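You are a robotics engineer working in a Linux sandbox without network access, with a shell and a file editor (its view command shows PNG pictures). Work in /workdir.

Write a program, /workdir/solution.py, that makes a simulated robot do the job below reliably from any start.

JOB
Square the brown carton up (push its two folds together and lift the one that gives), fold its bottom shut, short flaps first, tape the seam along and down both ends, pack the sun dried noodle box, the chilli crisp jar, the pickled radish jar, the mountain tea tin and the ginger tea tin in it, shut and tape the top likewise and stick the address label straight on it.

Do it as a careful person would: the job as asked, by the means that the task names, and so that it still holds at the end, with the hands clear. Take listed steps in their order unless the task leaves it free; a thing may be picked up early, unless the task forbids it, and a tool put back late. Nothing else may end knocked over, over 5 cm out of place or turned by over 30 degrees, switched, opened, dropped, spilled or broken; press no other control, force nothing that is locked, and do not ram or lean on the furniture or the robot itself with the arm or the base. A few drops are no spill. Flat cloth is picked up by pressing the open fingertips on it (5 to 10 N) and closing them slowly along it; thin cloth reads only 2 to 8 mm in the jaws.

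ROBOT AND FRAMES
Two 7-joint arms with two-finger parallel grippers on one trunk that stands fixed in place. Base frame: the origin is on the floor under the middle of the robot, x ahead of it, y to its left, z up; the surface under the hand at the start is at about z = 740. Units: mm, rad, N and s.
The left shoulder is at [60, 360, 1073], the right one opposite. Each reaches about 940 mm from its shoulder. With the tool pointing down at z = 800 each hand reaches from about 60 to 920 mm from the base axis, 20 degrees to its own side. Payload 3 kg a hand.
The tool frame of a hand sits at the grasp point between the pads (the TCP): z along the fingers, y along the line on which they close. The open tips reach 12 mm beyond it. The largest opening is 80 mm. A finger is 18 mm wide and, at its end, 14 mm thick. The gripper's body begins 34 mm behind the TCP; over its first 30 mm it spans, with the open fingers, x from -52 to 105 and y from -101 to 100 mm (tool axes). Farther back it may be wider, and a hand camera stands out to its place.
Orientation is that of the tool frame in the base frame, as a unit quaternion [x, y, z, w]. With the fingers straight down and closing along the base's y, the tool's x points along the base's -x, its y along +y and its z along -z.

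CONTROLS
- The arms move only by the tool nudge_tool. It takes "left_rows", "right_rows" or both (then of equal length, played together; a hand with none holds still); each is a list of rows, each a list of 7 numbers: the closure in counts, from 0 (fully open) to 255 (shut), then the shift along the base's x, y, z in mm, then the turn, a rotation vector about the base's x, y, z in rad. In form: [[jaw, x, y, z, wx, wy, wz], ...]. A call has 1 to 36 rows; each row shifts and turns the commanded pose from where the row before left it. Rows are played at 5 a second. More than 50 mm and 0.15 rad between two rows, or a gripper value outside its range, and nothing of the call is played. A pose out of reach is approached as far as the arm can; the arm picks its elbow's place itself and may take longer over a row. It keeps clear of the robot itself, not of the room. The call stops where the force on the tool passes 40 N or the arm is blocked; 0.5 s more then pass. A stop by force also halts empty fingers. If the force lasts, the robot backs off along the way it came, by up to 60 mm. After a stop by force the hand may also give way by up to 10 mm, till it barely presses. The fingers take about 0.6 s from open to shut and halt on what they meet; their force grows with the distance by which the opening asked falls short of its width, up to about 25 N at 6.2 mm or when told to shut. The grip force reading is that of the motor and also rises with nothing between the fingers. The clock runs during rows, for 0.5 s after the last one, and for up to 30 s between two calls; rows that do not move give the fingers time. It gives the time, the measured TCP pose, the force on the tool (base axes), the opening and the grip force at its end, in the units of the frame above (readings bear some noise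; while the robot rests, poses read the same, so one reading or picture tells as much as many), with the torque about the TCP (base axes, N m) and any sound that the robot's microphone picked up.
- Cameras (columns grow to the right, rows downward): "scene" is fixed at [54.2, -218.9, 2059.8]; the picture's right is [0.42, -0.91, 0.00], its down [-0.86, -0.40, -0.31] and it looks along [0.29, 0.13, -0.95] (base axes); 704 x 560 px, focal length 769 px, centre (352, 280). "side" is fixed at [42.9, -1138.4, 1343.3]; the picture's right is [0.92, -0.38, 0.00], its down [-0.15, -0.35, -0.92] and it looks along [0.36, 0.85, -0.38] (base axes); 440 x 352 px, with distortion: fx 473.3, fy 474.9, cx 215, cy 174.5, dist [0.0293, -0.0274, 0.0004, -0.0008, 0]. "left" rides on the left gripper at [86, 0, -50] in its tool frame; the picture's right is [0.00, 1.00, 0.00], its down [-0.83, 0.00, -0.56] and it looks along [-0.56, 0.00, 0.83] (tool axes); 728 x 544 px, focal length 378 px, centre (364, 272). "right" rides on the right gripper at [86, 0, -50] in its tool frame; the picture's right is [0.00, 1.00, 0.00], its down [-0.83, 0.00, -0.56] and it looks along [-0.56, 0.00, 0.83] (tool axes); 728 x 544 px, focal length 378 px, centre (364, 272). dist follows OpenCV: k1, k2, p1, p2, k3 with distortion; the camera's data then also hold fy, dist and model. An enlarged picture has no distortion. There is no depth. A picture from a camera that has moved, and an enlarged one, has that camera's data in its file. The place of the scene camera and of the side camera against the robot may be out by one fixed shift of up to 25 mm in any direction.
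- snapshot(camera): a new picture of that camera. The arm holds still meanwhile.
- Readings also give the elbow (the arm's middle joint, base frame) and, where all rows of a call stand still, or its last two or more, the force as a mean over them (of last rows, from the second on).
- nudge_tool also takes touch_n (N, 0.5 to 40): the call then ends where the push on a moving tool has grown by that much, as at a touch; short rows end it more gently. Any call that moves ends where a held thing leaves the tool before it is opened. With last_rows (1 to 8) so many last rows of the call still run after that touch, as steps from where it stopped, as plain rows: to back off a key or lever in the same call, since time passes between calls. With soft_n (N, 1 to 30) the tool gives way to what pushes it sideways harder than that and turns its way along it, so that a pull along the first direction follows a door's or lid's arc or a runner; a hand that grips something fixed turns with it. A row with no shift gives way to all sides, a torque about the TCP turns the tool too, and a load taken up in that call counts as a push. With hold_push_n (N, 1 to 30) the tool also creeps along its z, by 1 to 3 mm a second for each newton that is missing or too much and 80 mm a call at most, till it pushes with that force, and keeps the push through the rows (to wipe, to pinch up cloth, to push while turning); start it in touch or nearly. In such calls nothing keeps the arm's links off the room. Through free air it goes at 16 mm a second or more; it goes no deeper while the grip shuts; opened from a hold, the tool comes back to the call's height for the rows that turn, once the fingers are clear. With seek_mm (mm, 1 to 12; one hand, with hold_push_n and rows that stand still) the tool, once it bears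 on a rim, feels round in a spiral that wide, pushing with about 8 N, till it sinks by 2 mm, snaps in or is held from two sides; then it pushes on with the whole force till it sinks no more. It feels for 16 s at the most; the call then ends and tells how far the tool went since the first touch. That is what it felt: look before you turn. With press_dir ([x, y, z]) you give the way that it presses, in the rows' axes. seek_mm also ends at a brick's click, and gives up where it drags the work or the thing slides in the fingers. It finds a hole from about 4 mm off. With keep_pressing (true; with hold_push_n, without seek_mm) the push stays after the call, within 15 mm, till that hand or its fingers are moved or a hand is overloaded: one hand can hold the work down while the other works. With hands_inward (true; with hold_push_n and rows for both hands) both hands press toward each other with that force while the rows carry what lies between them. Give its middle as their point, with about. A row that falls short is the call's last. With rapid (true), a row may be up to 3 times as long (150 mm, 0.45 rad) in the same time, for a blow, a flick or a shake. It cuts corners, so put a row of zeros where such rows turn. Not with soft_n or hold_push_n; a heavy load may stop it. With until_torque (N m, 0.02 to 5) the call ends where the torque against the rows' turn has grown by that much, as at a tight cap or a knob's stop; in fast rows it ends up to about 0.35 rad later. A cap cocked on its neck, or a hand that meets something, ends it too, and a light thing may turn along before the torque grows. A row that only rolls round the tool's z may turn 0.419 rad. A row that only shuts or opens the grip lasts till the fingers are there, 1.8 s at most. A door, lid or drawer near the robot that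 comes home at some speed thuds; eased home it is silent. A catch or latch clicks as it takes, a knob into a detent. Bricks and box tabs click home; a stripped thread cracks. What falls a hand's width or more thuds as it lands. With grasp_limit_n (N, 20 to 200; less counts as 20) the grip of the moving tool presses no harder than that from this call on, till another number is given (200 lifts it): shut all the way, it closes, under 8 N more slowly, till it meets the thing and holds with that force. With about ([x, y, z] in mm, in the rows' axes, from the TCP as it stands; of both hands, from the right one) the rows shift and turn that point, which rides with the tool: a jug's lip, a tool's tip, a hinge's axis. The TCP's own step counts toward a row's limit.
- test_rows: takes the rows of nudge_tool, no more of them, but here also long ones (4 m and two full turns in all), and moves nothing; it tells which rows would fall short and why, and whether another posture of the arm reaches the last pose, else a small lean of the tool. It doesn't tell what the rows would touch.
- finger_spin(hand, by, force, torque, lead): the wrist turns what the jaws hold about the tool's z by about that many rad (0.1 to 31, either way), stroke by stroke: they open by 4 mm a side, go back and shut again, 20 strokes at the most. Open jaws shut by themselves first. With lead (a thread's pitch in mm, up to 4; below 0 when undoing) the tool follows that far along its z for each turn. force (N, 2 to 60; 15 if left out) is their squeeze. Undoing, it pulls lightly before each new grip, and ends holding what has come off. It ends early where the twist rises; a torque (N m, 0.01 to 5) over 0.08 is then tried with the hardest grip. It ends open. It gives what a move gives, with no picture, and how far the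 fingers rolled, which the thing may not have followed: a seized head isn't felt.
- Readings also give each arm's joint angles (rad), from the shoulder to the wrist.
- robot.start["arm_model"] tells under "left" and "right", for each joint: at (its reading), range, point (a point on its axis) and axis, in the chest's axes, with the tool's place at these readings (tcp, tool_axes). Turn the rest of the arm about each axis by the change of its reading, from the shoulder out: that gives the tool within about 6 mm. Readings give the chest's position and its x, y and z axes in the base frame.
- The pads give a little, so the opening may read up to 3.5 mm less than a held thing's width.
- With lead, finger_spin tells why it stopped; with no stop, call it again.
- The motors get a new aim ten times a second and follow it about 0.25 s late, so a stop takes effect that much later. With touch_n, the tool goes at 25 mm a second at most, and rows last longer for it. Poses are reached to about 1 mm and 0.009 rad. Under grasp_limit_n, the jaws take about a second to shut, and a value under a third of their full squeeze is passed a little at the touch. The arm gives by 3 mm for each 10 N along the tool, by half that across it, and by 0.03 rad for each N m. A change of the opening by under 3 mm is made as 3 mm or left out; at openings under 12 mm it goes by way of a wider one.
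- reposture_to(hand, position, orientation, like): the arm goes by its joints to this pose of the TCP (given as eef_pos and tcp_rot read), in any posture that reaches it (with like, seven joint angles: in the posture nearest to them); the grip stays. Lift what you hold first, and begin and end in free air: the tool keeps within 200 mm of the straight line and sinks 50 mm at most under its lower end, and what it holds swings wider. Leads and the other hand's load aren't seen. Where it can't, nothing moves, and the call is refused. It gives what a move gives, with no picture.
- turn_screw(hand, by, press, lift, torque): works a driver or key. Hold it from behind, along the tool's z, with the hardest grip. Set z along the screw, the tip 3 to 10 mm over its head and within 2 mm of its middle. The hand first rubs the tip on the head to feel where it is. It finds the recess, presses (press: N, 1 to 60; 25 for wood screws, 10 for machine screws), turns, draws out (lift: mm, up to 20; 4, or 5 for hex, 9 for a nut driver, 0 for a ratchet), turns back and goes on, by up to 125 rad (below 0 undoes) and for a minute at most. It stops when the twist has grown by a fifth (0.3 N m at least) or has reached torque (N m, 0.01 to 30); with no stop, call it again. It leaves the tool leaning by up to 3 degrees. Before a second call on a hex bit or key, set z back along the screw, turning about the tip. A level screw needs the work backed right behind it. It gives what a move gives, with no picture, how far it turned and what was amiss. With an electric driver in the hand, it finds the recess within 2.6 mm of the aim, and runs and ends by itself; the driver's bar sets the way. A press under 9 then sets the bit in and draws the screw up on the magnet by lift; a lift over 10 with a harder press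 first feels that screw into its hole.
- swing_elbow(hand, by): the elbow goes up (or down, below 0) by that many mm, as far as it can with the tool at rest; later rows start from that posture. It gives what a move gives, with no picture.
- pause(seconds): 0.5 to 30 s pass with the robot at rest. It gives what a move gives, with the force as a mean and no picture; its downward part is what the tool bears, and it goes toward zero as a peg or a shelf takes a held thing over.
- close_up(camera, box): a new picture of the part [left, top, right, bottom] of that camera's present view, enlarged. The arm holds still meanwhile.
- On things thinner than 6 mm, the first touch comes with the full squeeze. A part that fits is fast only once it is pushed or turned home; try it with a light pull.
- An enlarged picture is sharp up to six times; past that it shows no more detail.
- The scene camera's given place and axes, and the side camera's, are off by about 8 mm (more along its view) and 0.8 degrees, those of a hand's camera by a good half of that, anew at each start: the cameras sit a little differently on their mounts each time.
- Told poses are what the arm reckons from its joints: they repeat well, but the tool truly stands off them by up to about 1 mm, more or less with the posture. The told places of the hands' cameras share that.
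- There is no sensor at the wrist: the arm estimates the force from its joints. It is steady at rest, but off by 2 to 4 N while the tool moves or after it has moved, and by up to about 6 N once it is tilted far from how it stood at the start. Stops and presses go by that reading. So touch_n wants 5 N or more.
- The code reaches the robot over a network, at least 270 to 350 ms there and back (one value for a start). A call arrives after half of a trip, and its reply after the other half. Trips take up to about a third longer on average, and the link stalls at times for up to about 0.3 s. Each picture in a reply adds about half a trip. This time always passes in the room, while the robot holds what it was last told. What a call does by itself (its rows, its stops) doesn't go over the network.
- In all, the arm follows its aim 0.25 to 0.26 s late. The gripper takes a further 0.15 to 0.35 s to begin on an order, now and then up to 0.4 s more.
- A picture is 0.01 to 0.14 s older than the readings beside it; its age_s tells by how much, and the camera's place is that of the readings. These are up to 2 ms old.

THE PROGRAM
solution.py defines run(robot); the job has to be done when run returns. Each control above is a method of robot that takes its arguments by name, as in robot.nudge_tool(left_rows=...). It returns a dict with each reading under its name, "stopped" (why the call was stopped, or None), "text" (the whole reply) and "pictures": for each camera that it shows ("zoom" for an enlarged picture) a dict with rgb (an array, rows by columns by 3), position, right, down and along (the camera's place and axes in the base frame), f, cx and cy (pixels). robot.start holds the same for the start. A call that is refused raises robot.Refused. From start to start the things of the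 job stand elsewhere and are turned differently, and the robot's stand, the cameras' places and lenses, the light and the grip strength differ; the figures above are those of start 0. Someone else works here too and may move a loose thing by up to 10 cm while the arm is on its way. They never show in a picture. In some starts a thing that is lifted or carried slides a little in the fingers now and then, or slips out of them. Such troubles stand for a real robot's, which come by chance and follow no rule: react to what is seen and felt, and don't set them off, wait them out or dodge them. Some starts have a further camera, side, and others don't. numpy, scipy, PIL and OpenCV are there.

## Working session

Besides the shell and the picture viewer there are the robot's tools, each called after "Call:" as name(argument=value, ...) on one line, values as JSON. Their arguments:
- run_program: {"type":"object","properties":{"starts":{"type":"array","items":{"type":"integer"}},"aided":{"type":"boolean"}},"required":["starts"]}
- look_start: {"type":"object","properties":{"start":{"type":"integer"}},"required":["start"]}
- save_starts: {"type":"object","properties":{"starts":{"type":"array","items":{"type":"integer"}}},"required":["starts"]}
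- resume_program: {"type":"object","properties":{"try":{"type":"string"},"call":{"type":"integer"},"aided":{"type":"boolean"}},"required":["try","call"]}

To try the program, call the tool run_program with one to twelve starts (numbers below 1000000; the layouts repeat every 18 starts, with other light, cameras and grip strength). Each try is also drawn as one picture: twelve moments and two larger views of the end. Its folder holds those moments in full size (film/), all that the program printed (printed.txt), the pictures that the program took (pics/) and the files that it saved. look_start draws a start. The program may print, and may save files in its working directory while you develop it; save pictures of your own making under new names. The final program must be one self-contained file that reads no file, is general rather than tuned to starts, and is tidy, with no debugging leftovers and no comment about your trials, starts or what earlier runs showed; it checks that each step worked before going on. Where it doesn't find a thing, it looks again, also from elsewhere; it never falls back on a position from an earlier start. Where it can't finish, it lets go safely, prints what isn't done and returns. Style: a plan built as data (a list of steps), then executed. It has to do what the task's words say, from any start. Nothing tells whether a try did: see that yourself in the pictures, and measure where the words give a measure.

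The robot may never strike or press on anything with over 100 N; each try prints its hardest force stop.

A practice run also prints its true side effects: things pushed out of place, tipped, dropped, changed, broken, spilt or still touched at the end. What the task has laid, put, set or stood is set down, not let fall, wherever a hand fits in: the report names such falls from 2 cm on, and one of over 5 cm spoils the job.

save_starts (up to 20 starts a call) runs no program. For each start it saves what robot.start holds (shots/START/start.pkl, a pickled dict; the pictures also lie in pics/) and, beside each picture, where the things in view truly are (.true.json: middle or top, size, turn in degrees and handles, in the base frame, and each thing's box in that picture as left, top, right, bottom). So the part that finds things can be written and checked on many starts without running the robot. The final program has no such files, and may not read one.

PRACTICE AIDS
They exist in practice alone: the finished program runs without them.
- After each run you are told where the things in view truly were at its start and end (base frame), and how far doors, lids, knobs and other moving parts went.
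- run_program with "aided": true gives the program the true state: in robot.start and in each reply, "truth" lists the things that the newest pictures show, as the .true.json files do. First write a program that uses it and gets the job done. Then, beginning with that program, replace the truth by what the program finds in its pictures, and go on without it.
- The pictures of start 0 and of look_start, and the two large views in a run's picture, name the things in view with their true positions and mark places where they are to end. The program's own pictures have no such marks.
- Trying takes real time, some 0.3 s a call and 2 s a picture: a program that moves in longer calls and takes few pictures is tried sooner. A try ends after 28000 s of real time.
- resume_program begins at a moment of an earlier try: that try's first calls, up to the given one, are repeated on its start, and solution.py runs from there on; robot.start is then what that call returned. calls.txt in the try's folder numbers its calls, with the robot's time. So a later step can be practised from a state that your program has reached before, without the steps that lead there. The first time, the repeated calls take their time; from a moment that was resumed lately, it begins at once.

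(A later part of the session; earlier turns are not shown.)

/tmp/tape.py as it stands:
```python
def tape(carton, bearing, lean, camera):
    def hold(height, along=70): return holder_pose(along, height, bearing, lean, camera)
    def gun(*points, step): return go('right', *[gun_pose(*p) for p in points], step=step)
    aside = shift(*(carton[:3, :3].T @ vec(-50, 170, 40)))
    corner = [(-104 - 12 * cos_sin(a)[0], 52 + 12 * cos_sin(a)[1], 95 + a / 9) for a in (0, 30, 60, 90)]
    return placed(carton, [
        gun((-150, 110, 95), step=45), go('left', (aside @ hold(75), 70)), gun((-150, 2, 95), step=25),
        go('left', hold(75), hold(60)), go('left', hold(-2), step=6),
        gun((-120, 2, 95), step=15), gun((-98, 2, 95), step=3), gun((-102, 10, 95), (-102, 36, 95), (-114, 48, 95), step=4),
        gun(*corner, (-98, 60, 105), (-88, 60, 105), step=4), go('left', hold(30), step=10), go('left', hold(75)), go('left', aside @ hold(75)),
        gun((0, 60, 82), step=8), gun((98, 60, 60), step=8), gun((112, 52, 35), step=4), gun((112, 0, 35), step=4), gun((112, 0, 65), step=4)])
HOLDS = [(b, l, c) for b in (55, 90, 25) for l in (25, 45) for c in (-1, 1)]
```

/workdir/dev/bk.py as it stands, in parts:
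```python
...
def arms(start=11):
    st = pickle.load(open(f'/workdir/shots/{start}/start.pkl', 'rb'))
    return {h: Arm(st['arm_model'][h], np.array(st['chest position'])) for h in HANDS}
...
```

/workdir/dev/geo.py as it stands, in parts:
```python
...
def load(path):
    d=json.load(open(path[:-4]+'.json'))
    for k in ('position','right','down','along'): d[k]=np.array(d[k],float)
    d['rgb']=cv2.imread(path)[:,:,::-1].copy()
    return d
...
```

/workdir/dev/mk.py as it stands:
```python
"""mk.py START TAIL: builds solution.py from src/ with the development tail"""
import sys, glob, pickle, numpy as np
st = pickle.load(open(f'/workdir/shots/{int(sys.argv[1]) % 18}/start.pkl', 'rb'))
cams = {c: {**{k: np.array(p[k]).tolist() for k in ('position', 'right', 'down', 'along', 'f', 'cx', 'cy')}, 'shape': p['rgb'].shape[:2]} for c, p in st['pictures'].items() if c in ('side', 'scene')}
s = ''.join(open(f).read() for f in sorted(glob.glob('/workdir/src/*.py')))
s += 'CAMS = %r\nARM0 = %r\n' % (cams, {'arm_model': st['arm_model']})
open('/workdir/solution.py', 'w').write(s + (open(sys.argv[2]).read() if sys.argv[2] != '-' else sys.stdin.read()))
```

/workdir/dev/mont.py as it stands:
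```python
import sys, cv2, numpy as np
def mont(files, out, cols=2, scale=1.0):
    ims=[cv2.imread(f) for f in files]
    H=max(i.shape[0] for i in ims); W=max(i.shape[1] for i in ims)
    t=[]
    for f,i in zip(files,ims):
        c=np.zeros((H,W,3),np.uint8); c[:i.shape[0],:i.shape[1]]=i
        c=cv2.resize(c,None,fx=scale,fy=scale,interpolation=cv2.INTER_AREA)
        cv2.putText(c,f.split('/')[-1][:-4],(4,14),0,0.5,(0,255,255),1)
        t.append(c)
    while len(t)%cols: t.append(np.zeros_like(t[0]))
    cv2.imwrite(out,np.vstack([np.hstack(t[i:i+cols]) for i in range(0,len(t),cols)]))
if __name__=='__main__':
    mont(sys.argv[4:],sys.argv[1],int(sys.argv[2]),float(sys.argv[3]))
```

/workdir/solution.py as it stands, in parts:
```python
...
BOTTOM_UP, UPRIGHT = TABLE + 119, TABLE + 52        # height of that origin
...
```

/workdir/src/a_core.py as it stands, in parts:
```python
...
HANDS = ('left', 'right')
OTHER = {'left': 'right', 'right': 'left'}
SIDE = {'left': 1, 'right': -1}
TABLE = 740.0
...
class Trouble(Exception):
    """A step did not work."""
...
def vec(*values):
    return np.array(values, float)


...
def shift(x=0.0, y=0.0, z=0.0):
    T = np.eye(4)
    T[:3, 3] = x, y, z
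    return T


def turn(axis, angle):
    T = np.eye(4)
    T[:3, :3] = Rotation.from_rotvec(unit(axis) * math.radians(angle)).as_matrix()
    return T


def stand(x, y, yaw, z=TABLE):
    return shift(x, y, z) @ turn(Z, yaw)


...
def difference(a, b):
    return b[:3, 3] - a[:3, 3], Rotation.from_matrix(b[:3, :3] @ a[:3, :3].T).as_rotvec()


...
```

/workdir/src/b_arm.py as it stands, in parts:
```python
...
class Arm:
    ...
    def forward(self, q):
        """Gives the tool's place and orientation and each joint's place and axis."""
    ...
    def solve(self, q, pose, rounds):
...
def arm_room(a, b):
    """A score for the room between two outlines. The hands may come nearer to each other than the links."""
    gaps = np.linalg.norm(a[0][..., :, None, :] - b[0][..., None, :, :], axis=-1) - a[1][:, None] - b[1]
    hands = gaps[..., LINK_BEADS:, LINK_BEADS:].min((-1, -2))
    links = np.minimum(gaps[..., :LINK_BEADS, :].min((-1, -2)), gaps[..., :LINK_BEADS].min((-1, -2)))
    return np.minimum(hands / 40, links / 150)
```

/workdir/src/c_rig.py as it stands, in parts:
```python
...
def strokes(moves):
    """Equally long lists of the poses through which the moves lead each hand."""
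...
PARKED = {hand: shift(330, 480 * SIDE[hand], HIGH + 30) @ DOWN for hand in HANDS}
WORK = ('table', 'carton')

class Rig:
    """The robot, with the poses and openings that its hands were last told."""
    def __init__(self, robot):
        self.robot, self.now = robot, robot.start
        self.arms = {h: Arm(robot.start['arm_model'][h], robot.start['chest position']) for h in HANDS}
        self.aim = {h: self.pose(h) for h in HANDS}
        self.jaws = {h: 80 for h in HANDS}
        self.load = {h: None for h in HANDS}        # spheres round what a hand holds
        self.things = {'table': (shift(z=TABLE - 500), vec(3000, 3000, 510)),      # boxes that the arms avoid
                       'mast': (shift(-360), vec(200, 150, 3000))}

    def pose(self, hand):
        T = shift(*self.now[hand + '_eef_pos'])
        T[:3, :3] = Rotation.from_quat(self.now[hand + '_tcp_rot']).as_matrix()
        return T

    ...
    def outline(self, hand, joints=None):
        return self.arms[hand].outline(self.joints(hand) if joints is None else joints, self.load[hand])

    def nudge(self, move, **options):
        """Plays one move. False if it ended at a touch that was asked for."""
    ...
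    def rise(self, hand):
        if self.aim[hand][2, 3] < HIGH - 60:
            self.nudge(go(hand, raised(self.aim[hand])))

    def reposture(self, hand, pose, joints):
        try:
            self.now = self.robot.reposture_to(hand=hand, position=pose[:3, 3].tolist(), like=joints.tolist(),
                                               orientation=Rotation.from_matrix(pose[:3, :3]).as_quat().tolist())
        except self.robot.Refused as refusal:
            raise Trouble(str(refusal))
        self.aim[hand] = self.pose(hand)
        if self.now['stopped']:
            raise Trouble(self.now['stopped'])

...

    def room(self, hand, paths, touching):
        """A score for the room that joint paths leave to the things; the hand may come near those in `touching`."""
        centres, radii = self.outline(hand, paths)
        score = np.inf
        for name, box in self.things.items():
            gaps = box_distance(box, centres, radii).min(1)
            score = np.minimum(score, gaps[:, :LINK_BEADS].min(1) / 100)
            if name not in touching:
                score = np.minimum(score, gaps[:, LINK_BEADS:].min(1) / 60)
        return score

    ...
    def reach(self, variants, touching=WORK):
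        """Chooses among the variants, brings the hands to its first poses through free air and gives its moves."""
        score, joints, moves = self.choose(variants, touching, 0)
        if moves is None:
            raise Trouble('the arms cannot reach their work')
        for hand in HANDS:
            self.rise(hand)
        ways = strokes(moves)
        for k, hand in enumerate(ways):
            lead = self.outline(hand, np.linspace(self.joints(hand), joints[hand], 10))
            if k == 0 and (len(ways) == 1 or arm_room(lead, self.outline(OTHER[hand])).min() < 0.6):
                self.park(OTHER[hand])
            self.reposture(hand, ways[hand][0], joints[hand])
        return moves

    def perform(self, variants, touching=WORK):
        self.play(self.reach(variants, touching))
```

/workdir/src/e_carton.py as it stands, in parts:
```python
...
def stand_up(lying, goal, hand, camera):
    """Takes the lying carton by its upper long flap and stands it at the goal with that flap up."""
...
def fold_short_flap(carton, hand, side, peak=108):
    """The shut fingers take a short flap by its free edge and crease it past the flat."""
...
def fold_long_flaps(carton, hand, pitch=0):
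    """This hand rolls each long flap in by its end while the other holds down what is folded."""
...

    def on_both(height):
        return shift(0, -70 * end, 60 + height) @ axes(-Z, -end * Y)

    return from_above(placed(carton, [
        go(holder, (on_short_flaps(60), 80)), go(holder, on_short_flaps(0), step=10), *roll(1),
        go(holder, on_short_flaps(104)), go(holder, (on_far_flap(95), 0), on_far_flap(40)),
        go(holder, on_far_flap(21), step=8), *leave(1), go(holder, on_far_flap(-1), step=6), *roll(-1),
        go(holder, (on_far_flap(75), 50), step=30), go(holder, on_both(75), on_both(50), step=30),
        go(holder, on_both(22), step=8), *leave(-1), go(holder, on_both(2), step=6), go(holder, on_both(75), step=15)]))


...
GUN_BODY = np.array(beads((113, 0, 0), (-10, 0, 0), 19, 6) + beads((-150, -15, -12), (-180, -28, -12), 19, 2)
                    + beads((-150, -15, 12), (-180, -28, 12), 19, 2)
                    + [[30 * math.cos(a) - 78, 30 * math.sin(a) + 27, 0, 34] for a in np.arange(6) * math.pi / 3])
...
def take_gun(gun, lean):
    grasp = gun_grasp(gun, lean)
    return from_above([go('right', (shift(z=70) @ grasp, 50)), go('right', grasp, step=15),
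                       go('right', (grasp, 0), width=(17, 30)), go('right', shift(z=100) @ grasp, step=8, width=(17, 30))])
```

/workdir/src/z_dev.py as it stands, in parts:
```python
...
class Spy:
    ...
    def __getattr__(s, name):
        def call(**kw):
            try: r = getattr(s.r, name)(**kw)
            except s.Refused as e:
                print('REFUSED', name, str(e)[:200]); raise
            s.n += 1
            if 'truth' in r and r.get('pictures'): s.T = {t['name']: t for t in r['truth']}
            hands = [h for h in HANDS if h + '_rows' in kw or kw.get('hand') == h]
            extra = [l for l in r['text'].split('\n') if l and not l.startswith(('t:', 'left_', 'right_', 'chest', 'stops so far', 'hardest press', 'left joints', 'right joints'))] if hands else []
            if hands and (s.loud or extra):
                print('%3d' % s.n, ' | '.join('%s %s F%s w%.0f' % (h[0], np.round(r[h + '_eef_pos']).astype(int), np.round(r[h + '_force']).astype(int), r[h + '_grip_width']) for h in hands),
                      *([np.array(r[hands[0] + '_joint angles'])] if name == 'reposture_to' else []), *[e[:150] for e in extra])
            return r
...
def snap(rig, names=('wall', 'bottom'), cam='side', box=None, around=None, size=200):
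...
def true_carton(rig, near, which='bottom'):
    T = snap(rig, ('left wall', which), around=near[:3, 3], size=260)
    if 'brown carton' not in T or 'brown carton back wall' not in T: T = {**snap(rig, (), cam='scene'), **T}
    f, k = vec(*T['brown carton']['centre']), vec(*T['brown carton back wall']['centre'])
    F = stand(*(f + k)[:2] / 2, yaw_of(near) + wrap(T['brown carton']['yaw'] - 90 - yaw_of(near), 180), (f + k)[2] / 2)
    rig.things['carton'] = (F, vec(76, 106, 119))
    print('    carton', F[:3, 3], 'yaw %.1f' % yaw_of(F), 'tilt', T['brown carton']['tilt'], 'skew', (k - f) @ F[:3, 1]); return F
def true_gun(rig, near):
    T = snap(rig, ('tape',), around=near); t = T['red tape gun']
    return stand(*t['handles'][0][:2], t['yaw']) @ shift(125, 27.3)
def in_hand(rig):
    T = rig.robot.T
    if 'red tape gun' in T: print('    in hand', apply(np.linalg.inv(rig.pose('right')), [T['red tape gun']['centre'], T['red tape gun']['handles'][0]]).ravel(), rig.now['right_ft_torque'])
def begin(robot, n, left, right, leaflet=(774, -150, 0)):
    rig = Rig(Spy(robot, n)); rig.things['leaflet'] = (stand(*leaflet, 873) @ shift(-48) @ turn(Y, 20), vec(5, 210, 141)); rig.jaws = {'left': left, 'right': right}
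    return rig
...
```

```bash
cd /workdir; sed -n '/^def run/,$p' runs/050*/solution.py; head -14 runs/050*/printed.txt
```

```text
def run(robot):
    rig = Rig(Spy(robot, 44)); rig.furniture.append((stand(774, -150, 0, 873) @ shift(-48) @ turn(Y, 20), vec(5, 210, 141)))
    rig.jaws = {'left': 0, 'right': 60}
    rig.rise('right'); rig.rise('left')
    lying = stand(378, -113.5, 0, TABLE + 74) @ turn(Y, -90)
    F = stand(410, -165, 0, BOTTOM_UP)
    stand_up(rig, lying, F)
    F = true_carton(rig, F)
    rig.park('left'); fold_short_flap(rig, F, 'right', -1, 108); F = true_carton(rig, F)
    rig.park('right'); fold_short_flap(rig, F, 'left', 1, 108); F = true_carton(rig, F)
    fold_long_flaps(rig, F); F = true_carton(rig, F)
    rig.park('left'); rig.rise('right')
    take_gun(rig, true_gun(rig, (500, -369, 769))); snap(rig, ('tape',), around=(500, -369, 869))
 45 r [ 377 -279 1090] F[ 0  1 -1] w59 right joints allow a turn about the tool's z of: [2.967, -4.712]
 46 l [ 376   98 1090] F[ 2 -1 -2] w0 left joints allow a turn about the tool's z of: [3.665, -2.967]
 47 r [ 330 -481 1120] F[0 0 1] w59 [-0.  -0.9 -0.3  2.7 -0.2  1.4 -0.2]
 48 l [ 223 -113 1090] F[ 1 -1  0] w0 [ 1.3 -0.1  0.2  2.3 -1.1  1.2  0.5]
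 49 l [ 278 -114  886] F[ 1 -1 -2] w80 left joints allow a turn about the tool's z of: [4.538, -1.047]
 50 l [ 278 -114  886] F[ 0  0 -2] w27 left joints allow a turn about the tool's z of: [4.538, -1.047]
 51 l [ 401 -114  986] F[ 0  0 -2] w6 left joints allow a turn about the tool's z of: [4.189, -1.396]
 52 l [ 401 -113  986] F[ 0 -1 -2] w3 left joints allow a turn about the tool's z of: [4.189, -1.396]
 53 l [ 481 -165  974] F[ 1  0 -2] w3 left joints allow a turn about the tool's z of: [3.491, -3.142]
 54 l [ 482 -165  960] F[ 2 -1  2] w3 left joints allow a turn about the tool's z of: [3.491, -3.142]
 55 l [ 482 -165  960] F[ 2 -1 -1] w40 left joints allow a turn about the tool's z of: [3.491, -3.142]
 56 l [ 482 -165 1091] F[ 4  0 -1] w40 left joints allow a turn about the tool's z of: [3.142, -2.793]
 57 SNAP back b 0; front b 0; left b -0; left wall 87; right b 0
    carton [ 410.  -167.5  859. ] yaw 0.0 tilt 90 skew -7.0
```

```bash
cd /workdir; sed -i "s/'left joints', 'right joints'))/'left joints', 'right joints', 'left joint', 'right joint'))/" src/z_dev.py; python3 - <<'E'
p='/workdir/src/z_dev.py'; s=open(p).read()
s=s.replace("""            if hands and (s.loud or extra):""","""            extra = [e for e in extra if 'allow a turn' not in e]
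            if hands and (s.loud or extra):""")
s=s.replace("rig.jaws = {'left': left","rig.things['feeder'] = (stand(660, 147, 4, 777), vec(60, 60, 38)); rig.jaws = {'left': left")
open(p,'w').write(s)
E
cat > /tmp/t.py <<'E'
def run(robot):
    rig = begin(robot, 44, 0, 60); rig.robot.loud = False
    lying = stand(378, -113.5, 0, TABLE + 74) @ turn(Y, -90)
    F = stand(430, -140, -15, BOTTOM_UP)
    rig.perform([stand_up(lying, F, h, c) for h in HANDS for c in (1, -1)]); F = true_carton(rig, F)
    for side in (-1, 1):
        rig.perform([fold_short_flap(F, h, side) for h in HANDS[::side]]); F = true_carton(rig, F)
    rig.robot.loud = True
    rig.perform([fold_long_flaps(F, h) for h in HANDS]); F = true_carton(rig, F)
    rig.things['carton'] = (F, vec(76, 106, 105))
    gun = true_gun(rig, (500, -369, 769))
    rig.perform([take_gun(gun, lean) for lean in (8, 0, -8)]); snap(rig, ('tape',), around=(500, -369, 1069))
E
python3 dev/mk.py 11 /tmp/t.py
```

```text
(no output)
```

Call:
resume_program(try="022_start11", call=44, aided=true)

```text
start 11: the program crashed; ended at 217 s after 63 calls; force stops 0; side effects: none; picture: runs/054_start11/film.png
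truly, at the start (base frame, mm): brown carton middle [378.0, -52.0, 742.0], turned -90.0 degrees; sun dried noodle box middle [630.0, -45.0, 760.0], turned -90.0 degrees; brown carton inside top [336.0, -52.0, 813.0], turned -90.0 degrees; chilli crisp jar middle [311.0, 208.0, 772.0], turned -33.0 degrees; pickled radish jar middle [332.0, 110.0, 772.0], turned 99.0 degrees; mountain tea tin middle [460.0, 184.0, 774.0], turned -88.0 degrees; ginger tea tin middle [518.0, 116.0, 774.0], turned -79.0 degrees; address label middle [625.0, 143.0, 815.0], turned -86.0 degrees; carton leaflet middle [774.0, -150.0, 873.0], turned -90.0 degrees; brown carton back top flap middle [462.0, -192.0, 751.0], turned to 0.0 degrees (shut 90.0, open 0.0); red tape gun middle [500.0, -369.0, 769.0], turned 7.0 degrees; brown carton right top flap middle [458.0, -222.0, 744.0], turned to -0.0 degrees (shut 90.0, open 0.0); brown carton front top flap middle [461.0, -52.0, 742.0], turned to 0.0 degrees (shut 90.0, open 0.0); brown carton left top flap middle [457.0, -22.0, 748.0], turned to 0.0 degrees (shut 90.0, open 0.0); brown carton back wall middle [378.0, -192.0, 751.0], turned to 178.0 degrees (shut 90.0, open 0.0); brown carton right wall middle [378.0, -222.0, 744.0], turned to 2.0 degrees (shut 90.0, open 0.0)
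truly, at the end (base frame, mm): brown carton middle [365.0, -117.0, 859.0], turned -104.0 degrees; sun dried noodle box middle [630.0, -45.0, 760.0], turned -90.0 degrees; brown carton inside top [435.0, -134.0, 901.0], turned -104.0 degrees; chilli crisp jar middle [311.0, 208.0, 772.0], turned -33.0 degrees; pickled radish jar middle [371.0, 225.0, 772.0], turned 99.0 degrees; mountain tea tin middle [442.0, 225.0, 774.0], turned -90.0 degrees; ginger tea tin middle [505.0, 225.0, 774.0], turned -90.0 degrees; address label middle [625.0, 143.0, 815.0], turned -86.0 degrees; brown carton front bottom flap middle [389.0, -122.0, 934.0], turned to 41.7 degrees (shut 90.0, open 0.0); brown carton back bottom flap middle [477.0, -150.0, 930.0], turned to 49.8 degrees (shut 90.0, open 0.0); brown carton right bottom flap middle [420.0, -201.0, 904.0], turned to 88.5 degrees (shut 90.0, open 0.0); brown carton left bottom flap middle [449.0, -72.0, 904.0], turned to 88.3 degrees (shut 90.0, open 0.0); brown carton right wall middle [410.0, -236.0, 859.0], turned to 87.6 degrees (shut 90.0, open 0.0); brown carton left wall middle [459.0, -38.0, 859.0], turned to 87.6 degrees (shut 90.0, open 0.0); brown carton back wall middle [504.0, -157.0, 859.0], turned to 92.4 degrees (shut 90.0, open 0.0); brown carton right top flap middle [410.0, -235.0, 779.0], turned to 0.0 degrees (shut 90.0, open 0.0)
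truly, parts that move: brown carton back top flap turns from 90 (shut) to 0 (open) degrees: 0 at the start, 0 to 1.2 on the way, 1.2 at the end; brown carton right top flap turns from 90 (shut) to 0 (open) degrees: -0 at the start, -0 to -0 on the way, 0 at the end; brown carton front top flap turns from 90 (shut) to 0 (open) degrees: 0 at the start, -0.3 to 1.5 on the way, 0.5 at the end; brown carton left top flap turns from 90 (shut) to 0 (open) degrees: 0 at the start, 0 to 0 on the way, -0 at the end; brown carton back wall turns from 90 (shut) to 0 (open) degrees: 178 at the start, 90.4 to 178 on the way, 92.4 at the end; brown carton right wall turns from 90 (shut) to 0 (open) degrees: 2 at the start, 2 to 89.6 on the way, 87.6 at the end; brown carton right bottom flap turns from 90 (shut) to 0 (open) degrees: 0 at the start, 0 to 113.5 on the way, 88.5 at the end; brown carton back bottom flap turns from 90 (shut) to 0 (open) degrees: 0.1 at the start, -1.6 to 86.6 on the way, 49.8 at the end
 skew -8.267272049065241
    score 0.62 [1] {'left': array([ 1. ,  0.4,  0.1,  1.5, -0. ,  1.3,  0.8])}
 67 SNAP back b -1; front b 0; left b -0; left wall 88; right b 58
    carton [ 429.5 -137.   859. ] yaw -15.0 tilt 90 skew -5.110675525095517
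    score 0.62 [0] {'left': array([ 0.8, -0. , -0. ,  2.1, -0. ,  1.1,  0.5])}
 75 SNAP back b -1; front b 0; left b 57; left wall 88; right b 58
    carton [ 431. -139.  859.] yaw -15.0 tilt 90 skew -4.851856479992997
    score 0.30 [0] {'left': array([0.2, 0.3, 0.1, 2.1, 1.6, 1.5, 0.8]), 'right': array([ 0.4, -0.5,  0.1,  2.5,  0.1,  1.1,  0.8])}
 76 l [ 330  480 1120] F[ 2 -1 -2] w0 [-0.1 -0.9 -0.2  2.7 -0.2  1.3 -0.2]
 77 r [ 394 -129 1090] F[ 0 -1  0] w59 [ 0.4 -0.5  0.2  2.5  0.1  1.1  0.8]
 78 l [ 542   -3 1090] F[ 0 -2 -1] w0 [0.2 0.3 0.1 2.1 1.6 1.5 0.8]
 79 r [ 394 -129 1090] F[ 0 -2  0] w59
 80 l [ 542   -1 1090] F[ 3 -2 -2] w0
 81 r [ 395 -130  974] F[1 0 0] w80
 82 r [ 395 -129  916] F[-2  0  5] w79
 83 l [542  -1 961] F[ 1 -3 -1] w50
 84 l [524 -69 961] F[ 0 -4 -1] w50
 85 l [524 -69 961] F[ 3 -1 -2] w3
 86 l [479 -56 935] F[ 3  0 -1] w3
 87 r [ 394 -130 1018] F[0 0 0] w80
 88 r [ 449 -206  965] F[2 0 0] w0
 89 r [ 449 -206  947] F[0 1 1] w0
 90 l [478 -57 935] F[ 0 -3 -1] w12
 91 l [496  11 936] F[ 0 -2 -1] w12
 92 r [ 449 -206  927] F[-1  0  8] w0
 93 l [403  36 961] F[ 2 -3 -2] w50
 94 l [385 -32 961] F[ 1 -2 -1] w50
 95 l [385 -32 961] F[ 3 -3 -2] w3
 96 l [432 -44 936] F[ 3 -3  1] w3
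 97 r [ 448 -206 1000] F[ 0 -1 -1] w50
 98 r [ 413 -207  969] F[ 0 -1  0] w50
 99 r [ 415 -207  948] F[-2 -3 18] w50
100 l [431 -45 936] F[ 1 -2 -3] w12
101 l [450  23 936] F[ 1 -3 -1] w12
102 r [ 415 -206  925] F[-2  0 12] w49
103 r [ 414 -207  994] F[ 0 -1  0] w50
104 r [ 414 -208 1090] F[ 0 -1  0] w50
105 l [ 449   23 1091] F[ 2 -2 -1] w12
106 SNAP back b 50; front b 42; left b 88; left wall 88; right b 88
    carton [ 434.5 -137.   859. ] yaw -14.0 tilt 90 skew -5.184685562686038
107 SNAP 
Traceback (most recent call last):
  File "solution.py", line 581, in run
    gun = true_gun(rig, (500, -369, 769))
  File "solution.py", line 555, in true_gun
    T = snap(rig, ('tape',), around=near); t = T['red tape gun']
                                               ~^^^^^^^^^^^^^^^^
KeyError: 'red tape gun'
```

```bash
cd /workdir; sed -i 's/go(holder, on_both(75), on_both(50), step=30)/go(holder, on_both(75), on_both(55), step=30)/; s/go(holder, on_both(22), step=8)/go(holder, on_both(30), step=8)/' src/e_carton.py
cat /tmp/tape.py > /tmp/t.py; cat >> /tmp/t.py <<'E'
def run(robot):
    rig = begin(robot, 106, 12, 50)
    F = stand(434.5, -137, -14, BOTTOM_UP)
    rig.things['carton'] = (F, vec(76, 106, 105))
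    gun = stand(409, -398, 7) @ shift(125, 27.3)
    rig.perform([take_gun(gun, lean) for lean in (8, 0, -8)]); rig.load['right'] = GUN_BODY
    rig.things['carton'] = (F, vec(76, 106, 70))
    def look(size=260, dy=0): snap(rig, ('front bottom', 'back bottom'), around=F[:3, 3] + vec(0, dy, 70), size=size); in_hand(rig); print('    ', rig.robot.T.get('brown carton', {}).get('centre'))
    moves = rig.reach([tape(F, *h) for h in HOLDS])
    for k, m in enumerate(moves[:14]):
        rig.nudge(m)
        if k in (4, 8, 9, 12, 13): look()
E
python3 dev/mk.py 11 /tmp/t.py
```

```text
(no output)
```

Call:
resume_program(try="054_start11", call=106, aided=true)

```text
start 11: the program crashed; ended at 243 s after 10 calls; force stops 1, the hardest at 81 N; side effects: gp gun is still touched; picture: runs/055_start11/film.png
truly, at the start (base frame, mm): brown carton middle [378.0, -52.0, 742.0], turned -90.0 degrees; sun dried noodle box middle [630.0, -45.0, 760.0], turned -90.0 degrees; brown carton inside top [336.0, -52.0, 813.0], turned -90.0 degrees; chilli crisp jar middle [311.0, 208.0, 772.0], turned -33.0 degrees; pickled radish jar middle [332.0, 110.0, 772.0], turned 99.0 degrees; mountain tea tin middle [460.0, 184.0, 774.0], turned -88.0 degrees; ginger tea tin middle [518.0, 116.0, 774.0], turned -79.0 degrees; address label middle [625.0, 143.0, 815.0], turned -86.0 degrees; carton leaflet middle [774.0, -150.0, 873.0], turned -90.0 degrees; brown carton back top flap middle [462.0, -192.0, 751.0], turned to 0.0 degrees (shut 90.0, open 0.0); red tape gun middle [500.0, -369.0, 769.0], turned 7.0 degrees; brown carton right top flap middle [458.0, -222.0, 744.0], turned to -0.0 degrees (shut 90.0, open 0.0); brown carton front top flap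 middle [461.0, -52.0, 742.0], turned to 0.0 degrees (shut 90.0, open 0.0); brown carton left top flap middle [457.0, -22.0, 748.0], turned to 0.0 degrees (shut 90.0, open 0.0); brown carton back wall middle [378.0, -192.0, 751.0], turned to 178.0 degrees (shut 90.0, open 0.0); brown carton right wall middle [378.0, -222.0, 744.0], turned to 2.0 degrees (shut 90.0, open 0.0)
truly, at the end (base frame, mm): brown carton middle [365.0, -119.0, 859.0], turned -104.0 degrees; sun dried noodle box middle [630.0, -45.0, 760.0], turned -90.0 degrees; brown carton inside top [435.0, -136.0, 901.0], turned -104.0 degrees; chilli crisp jar middle [311.0, 208.0, 772.0], turned -33.0 degrees; pickled radish jar middle [371.0, 225.0, 772.0], turned 99.0 degrees; mountain tea tin middle [442.0, 225.0, 774.0], turned -90.0 degrees; ginger tea tin middle [505.0, 225.0, 774.0], turned -90.0 degrees; address label middle [625.0, 143.0, 815.0], turned -86.0 degrees; red tape gun middle [488.0, 73.0, 1102.0], turned 64.0 degrees; brown carton left bottom flap middle [449.0, -74.0, 904.0], turned to 88.3 degrees (shut 90.0, open 0.0); brown carton front bottom flap middle [388.0, -125.0, 934.0], turned to 41.7 degrees (shut 90.0, open 0.0); brown carton back bottom flap middle [477.0, -152.0, 930.0], turned to 50.3 degrees (shut 90.0, open 0.0); brown carton left wall middle [458.0, -40.0, 859.0], turned to 87.5 degrees (shut 90.0, open 0.0); brown carton back wall middle [503.0, -159.0, 859.0], turned to 92.5 degrees (shut 90.0, open 0.0); brown carton right bottom flap middle [420.0, -204.0, 904.0], turned to 88.5 degrees (shut 90.0, open 0.0); brown carton left top flap middle [458.0, -40.0, 779.0], turned to -0.0 degrees (shut 90.0, open 0.0)
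truly, parts that move: brown carton back top flap turns from 90 (shut) to 0 (open) degrees: 0 at the start, 0 to 6.4 on the way, 1.2 at the end; brown carton right top flap turns from 90 (shut) to 0 (open) degrees: -0 at the start, -0 to -0 on the way, 0 at the end; brown carton front top flap turns from 90 (shut) to 0 (open) degrees: 0 at the start, -0.1 to 1.6 on the way, 0.9 at the end; brown carton left top flap turns from 90 (shut) to 0 (open) degrees: 0 at the start, 0 to 0 on the way, -0 at the end; brown carton back wall turns from 90 (shut) to 0 (open) degrees: 178 at the start, 90.4 to 178 on the way, 92.5 at the end; brown carton right wall turns from 90 (shut) to 0 (open) degrees: 2 at the start, 2 to 89.6 on the way, 87.5 at the end; brown carton right bottom flap turns from 90 (shut) to 0 (open) degrees: 0 at the start, 0 to 113 on the way, 88.5 at the end; brown carton back bottom flap turns from 90 (shut) to 0 (open) degrees: 0.1 at the start, -1.6 to 87.4 on the way, 50.3 at the end
    score 0.40 [2] {'right': array([-0.4, -0.4,  0.3,  2.4,  0.1,  1.3, -0.3])}
107 l [ 330  480 1120] F[ 1 -1  0] w12 [-0.1 -0.9 -0.2  2.7 -0.2  1.3 -0.2]
108 r [ 456 -392 1090] F[1 0 1] w50 [-0.4 -0.4  0.3  2.4  0.1  1.3 -0.3]
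109 r [ 456 -392 1089] F[1 0 1] w50
110 r [ 455 -393  840] F[1 0 1] w50
111 r [ 456 -393  769] F[ 1 -2  0] w50
112 r [ 456 -393  769] F[ 0 -1  0] w22
113 r [ 456 -393  869] F[ 0 -2 -5] w22
114 r [ 456 -392 1090] F[ 1 -1 -4] w22
    score 0.41 [6] {'left': array([ 1. , -0.2, -0. ,  2.6, -1.3,  0.5, -1.4]), 'right': array([-0. ,  0.9,  0.9,  1.1,  0.4,  2. ,  1.3])}
115 r [ 483   58 1152] F[ 3  1 -4] w22 [-0.   0.9  0.9  1.1  0.4  2.   1.3]
116 l [ 469  142 1123] F[ 2 11 -2] w12 [ 0.7 -0.5 -0.1  2.6 -0.7  0.7 -1.3] stopped (left hand): the force on the tool passed its limit at 81 N (the readings are from after the stop); the commanded pose is now the measured one
Traceback (most recent call last):
  File "solution.py", line 591, in run
    moves = rig.reach([tape(F, *h) for h in HOLDS])
  File "solution.py", line 378, in reach
    self.reposture(hand, ways[hand][0], joints[hand])
    ~~~~~~~~~~~~~~^^^^^^^^^^^^^^^^^^^^^^^^^^^^^^^^^^^
  File "solution.py", line 308, in reposture
    raise Trouble(self.now['stopped'])
<run_path>.Trouble: stopped (left hand): the force on the tool passed its limit at 81 N (the readings are from after the stop); the commanded pose is now the measured one
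```

```bash
cd /workdir; python3 - <<'E'
p='src/c_rig.py'; s=open(p).read()
old=s[s.index("    def reposture("):s.index("    def room(")]
new='''    def route(self, hand, goal, other):
        """A way through free air to these joint angles, past the other arm's outline: (score, joint angles on it)."""
        arm, here = self.arms[hand], self.joints(hand)
        for spread, count in ((0, 1), (0.35, 60), (0.7, 200)):
            via = (here + goal) / 2 + np.random.default_rng(0).normal(0, spread, (count, 7))
            via = np.clip(via, *(arm.limits + [0.15, -0.15]).T)
            paths = np.concatenate([np.linspace(here, via, 9, axis=1)[:, 1:], np.linspace(via, goal, 9, axis=1)[:, 1:]], 1)
            room = np.minimum(self.room(hand, paths[:, :-1], ()), arm_room(self.outline(hand, paths[:, :-1]), other).min(1))
            score = np.minimum(room, 0.6) - 0.02 * np.abs(np.diff(paths, axis=1)).sum((1, 2)) + 0.02 * np.abs(goal - here).sum()
            if score.max() > 0.45:
                break
        return score.max(), paths[np.argmax(score)]

    def travel(self, hand, pose, goal):
        """Goes to the pose, which the joint angles `goal` reach, in hops that keep the arm on a clear route."""
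        score, path = self.route(hand, goal, self.outline(OTHER[hand]))
        if score < 0:
            raise Trouble('no clear way for the %s arm' % hand)
        for k, joints in enumerate(path):
            last = k == len(path) - 1
            corner = k == 7 and not np.allclose(2 * joints, path[6] + path[8])
            if last or corner or np.abs(path[k + 1] - self.joints(hand)).max() > 0.9:
                place, R = (pose[:3, 3], pose[:3, :3]) if last else self.arms[hand].forward(joints)[:2]
                try:
                    self.now = self.robot.reposture_to(hand=hand, position=place.tolist(), like=joints.tolist(),
                                                       orientation=Rotation.from_matrix(R).as_quat().tolist())
                except self.robot.Refused as refusal:
                    if last:
                        raise Trouble(str(refusal))
                self.aim[hand] = self.pose(hand)
                if self.now['stopped']:
                    raise Trouble(self.now['stopped'])

    def park(self, hand):
        self.rise(hand)
        if np.linalg.norm(difference(self.aim[hand], PARKED[hand])[0]) > 10:
            self.travel(hand, PARKED[hand], self.arms[hand].solve(PARKED_JOINTS[None], PARKED[hand], 20)[0][0])

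'''
s=s.replace(old,new)
s=s.replace("WORK = (","PARKED_JOINTS = vec(0, -0.9, 0, 2.7, 0, 1.4, 0)\nWORK = (")
old=s[s.index("        ways = strokes(moves)\n        for k, hand"):s.index("    def perform")]
new='''        ways = strokes(moves)
        if len(ways) == 1:
            order = list(ways)
            self.park(OTHER[order[0]])
        else:
            def ease(first):
                second = OTHER[first]
                return min(self.route(first, joints[first], self.outline(second))[0],
                           self.route(second, joints[second], self.outline(first, joints[first]))[0])
            first = max(ways, key=ease)
            order = [first, OTHER[first]]
            if self.route(first, joints[first], self.outline(order[1]))[0] < 0.2:
                self.park(order[1])
        for hand in order:
            self.travel(hand, ways[hand][0], joints[hand])
        return moves

'''
s=s.replace(old,new)
s=s.replace("""                       'mast': (shift(-360), vec(200, 150, 3000))}""","""                       'mast': (shift(-360), vec(200, 150, 3000)),
                       **{h + ' stand': (shift(50, 360 * SIDE[h], 640), vec(85, 85, 300)) for h in HANDS}}""")
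open(p,'w').write(s)
p='src/z_dev.py'; s=open(p).read()
s+='''_travel = Rig.travel
def travel(self, hand, pose, goal):
    sc = self.route(hand, goal, self.outline(OTHER[hand]))[0]
    if sc < 0.4: print('    route %s %.2f' % (hand, sc))
    _travel(self, hand, pose, goal)
Rig.travel = travel
'''
open(p,'w').write(s)
E
python3 - <<'E'
s=open('/tmp/t.py').read()
s=s.replace("begin(robot, 106, 12, 50)","begin(robot, 114, 12, 0)").replace("rig.perform([take_gun(gun, lean) for lean in (8, 0, -8)]); ","")
open('/tmp/t.py','w').write(s)
E
python3 dev/mk.py 11 /tmp/t.py
```

```text
(no output)
```

Call:
resume_program(try="055_start11", call=114, aided=true)

```text
start 11: the program ran to its end; ended at 288 s after 25 calls; force stops 0; side effects: gp gun is still touched; picture: runs/056_start11/film.png
truly, at the start (base frame, mm): brown carton middle [378.0, -52.0, 742.0], turned -90.0 degrees; sun dried noodle box middle [630.0, -45.0, 760.0], turned -90.0 degrees; brown carton inside top [336.0, -52.0, 813.0], turned -90.0 degrees; chilli crisp jar middle [311.0, 208.0, 772.0], turned -33.0 degrees; pickled radish jar middle [332.0, 110.0, 772.0], turned 99.0 degrees; mountain tea tin middle [460.0, 184.0, 774.0], turned -88.0 degrees; ginger tea tin middle [518.0, 116.0, 774.0], turned -79.0 degrees; address label middle [625.0, 143.0, 815.0], turned -86.0 degrees; carton leaflet middle [774.0, -150.0, 873.0], turned -90.0 degrees; brown carton back top flap middle [462.0, -192.0, 751.0], turned to 0.0 degrees (shut 90.0, open 0.0); red tape gun middle [500.0, -369.0, 769.0], turned 7.0 degrees; brown carton right top flap middle [458.0, -222.0, 744.0], turned to -0.0 degrees (shut 90.0, open 0.0); brown carton front top flap middle [461.0, -52.0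, 742.0], turned to 0.0 degrees (shut 90.0, open 0.0); brown carton left top flap middle [457.0, -22.0, 748.0], turned to 0.0 degrees (shut 90.0, open 0.0); brown carton back wall middle [378.0, -192.0, 751.0], turned to 178.0 degrees (shut 90.0, open 0.0); brown carton right wall middle [378.0, -222.0, 744.0], turned to 2.0 degrees (shut 90.0, open 0.0)
truly, at the end (base frame, mm): brown carton middle [342.0, -192.0, 859.0], turned -104.0 degrees; sun dried noodle box middle [630.0, -45.0, 760.0], turned -90.0 degrees; brown carton inside top [412.0, -210.0, 901.0], turned -104.0 degrees; chilli crisp jar middle [311.0, 208.0, 772.0], turned -33.0 degrees; pickled radish jar middle [371.0, 225.0, 772.0], turned 99.0 degrees; mountain tea tin middle [442.0, 225.0, 774.0], turned -90.0 degrees; ginger tea tin middle [505.0, 225.0, 774.0], turned -90.0 degrees; address label middle [625.0, 143.0, 815.0], turned -86.0 degrees; red tape gun middle [403.0, -255.0, 1062.0], turned 77.0 degrees; brown carton left bottom flap middle [428.0, -146.0, 906.0], turned to 85.4 degrees (shut 90.0, open 0.0); brown carton back bottom flap middle [460.0, -223.0, 935.0], turned to 39.0 degrees (shut 90.0, open 0.0); brown carton front bottom flap middle [363.0, -198.0, 936.0], turned to 36.8 degrees (shut 90.0, open 0.0); brown carton right bottom flap middle [396.0, -274.0, 906.0], turned to 85.6 degrees (shut 90.0, open 0.0); brown carton left wall middle [437.0, -112.0, 859.0], turned to 89.8 degrees (shut 90.0, open 0.0); brown carton right wall middle [387.0, -309.0, 859.0], turned to 89.8 degrees (shut 90.0, open 0.0); brown carton back wall middle [482.0, -228.0, 859.0], turned to 90.2 degrees (shut 90.0, open 0.0)
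truly, parts that move: brown carton back top flap turns from 90 (shut) to 0 (open) degrees: 0 at the start, 0 to 1.2 on the way, 1.2 at the end; brown carton right top flap turns from 90 (shut) to 0 (open) degrees: -0 at the start, -0 to -0 on the way, 0 at the end; brown carton front top flap turns from 90 (shut) to 0 (open) degrees: 0 at the start, 0 to 0.9 on the way, 0.9 at the end; brown carton left top flap turns from 90 (shut) to 0 (open) degrees: 0 at the start, 0 to 0 on the way, -0 at the end; brown carton back wall turns from 90 (shut) to 0 (open) degrees: 178 at the start, 90.2 to 178 on the way, 90.2 at the end; brown carton right wall turns from 90 (shut) to 0 (open) degrees: 2 at the start, 2 to 89.8 on the way, 89.8 at the end; brown carton front bottom flap turns from 90 (shut) to 0 (open) degrees: 41.7 at the start, 36.8 to 72.4 on the way, 36.8 at the end; brown carton back bottom flap turns from 90 (shut) to 0 (open) degrees: 50.3 at the start, 39 to 50.3 on the way, 39 at the end
    score 0.41 [6] {'left': array([ 1. , -0.2, -0. ,  2.6, -1.3,  0.5, -1.4]), 'right': array([-0. ,  0.9,  0.9,  1.1,  0.4,  2. ,  1.3])}
115 l [ 468  131 1083] F[ 1  0 -2] w12 [ 0.7 -0.4 -0.1  2.6 -1.   0.7 -1.1]
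116 l [ 365  -35 1040] F[ 2  1 -1] w12 [ 1.  -0.2 -0.   2.6 -1.2  0.5 -1.4]
117 r [ 525 -270 1338] F[ 1  1 -5] w22 [-0.4 -0.1  0.4  1.5  0.4  1.9  0.3]
118 r [ 520 -257 1372] F[ 1  0 -4] w22 [-0.4 -0.1  0.4  1.4  0.4  1.9  0.3]
119 r [ 502   26 1171] F[ 2  2 -4] w22 [-0.1  0.8  0.9  1.2  0.4  2.   1.2]
120 r [ 483   57 1152] F[ 2  2 -3] w22 [-0.   0.9  0.9  1.1  0.4  2.   1.3]
121 r [ 484   58 1150] F[ 2  1 -2] w22
122 l [ 364  -34 1040] F[-2  0 -1] w70
123 r [ 483   57 1043] F[ 4  3 -3] w22
124 l [ 415 -204  984] F[ 1  1 -2] w70
125 l [ 416 -204  926] F[3 0 4] w70
126 SNAP back b 50; front b 72
    in hand [-46.1  17.3  16.   42.7   0.2 -14.4] [-0.04, 0.08, 0.3]
     [350.0, -116.0, 858.0]
127 r [ 476   28 1043] F[ 2  2 -3] w22
128 r [ 471    8 1043] F[ 4  6 -3] w22
129 r [ 474   22 1088] F[ 1  1 -2] w22
130 r [ 476   30 1094] F[ 4 10  9] w22
131 SNAP back b 50; front b 65
    in hand [-46.4  17.8  15.8  42.1  -0.5 -13.9] [0.51, -0.1, 0.04]
     [342.0, -115.0, 859.0]
132 l [ 414 -203  955] F[ 2  0 -3] w70
133 SNAP back b 39; front b 42
    in hand [-46.8  16.9  16.2  42.1  -0.2 -13.9] [-0.27, 0.01, 0.21]
     [343.0, -122.0, 859.0]
134 l [ 414 -204 1001] F[ 0  0 -4] w70
135 l [ 365  -34 1039] F[ 0 -1 -2] w70
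136 r [ 436 -128 1108] F[ 3  2 -3] w22
137 SNAP back b 39; front b 37
    in hand [-47.2  17.5  16.4  41.9   0.6 -13.5] [0.0, 0.06, -0.08]
     [357.0, -121.0, 859.0]
138 r [ 394 -293 1096] F[ 4  2 -1] w22
139 SNAP back b 39; front b 37
    in hand [-46.8  17.2  16.2  41.9   0.4 -13.7] [0.1, -0.05, 0.35]
     [342.0, -192.0, 859.0]
```

```bash
cd /workdir; python3 dev/mont.py pics/m.png 3 1.0 runs/056*/pics/*.png
```

```text
(no output)
```

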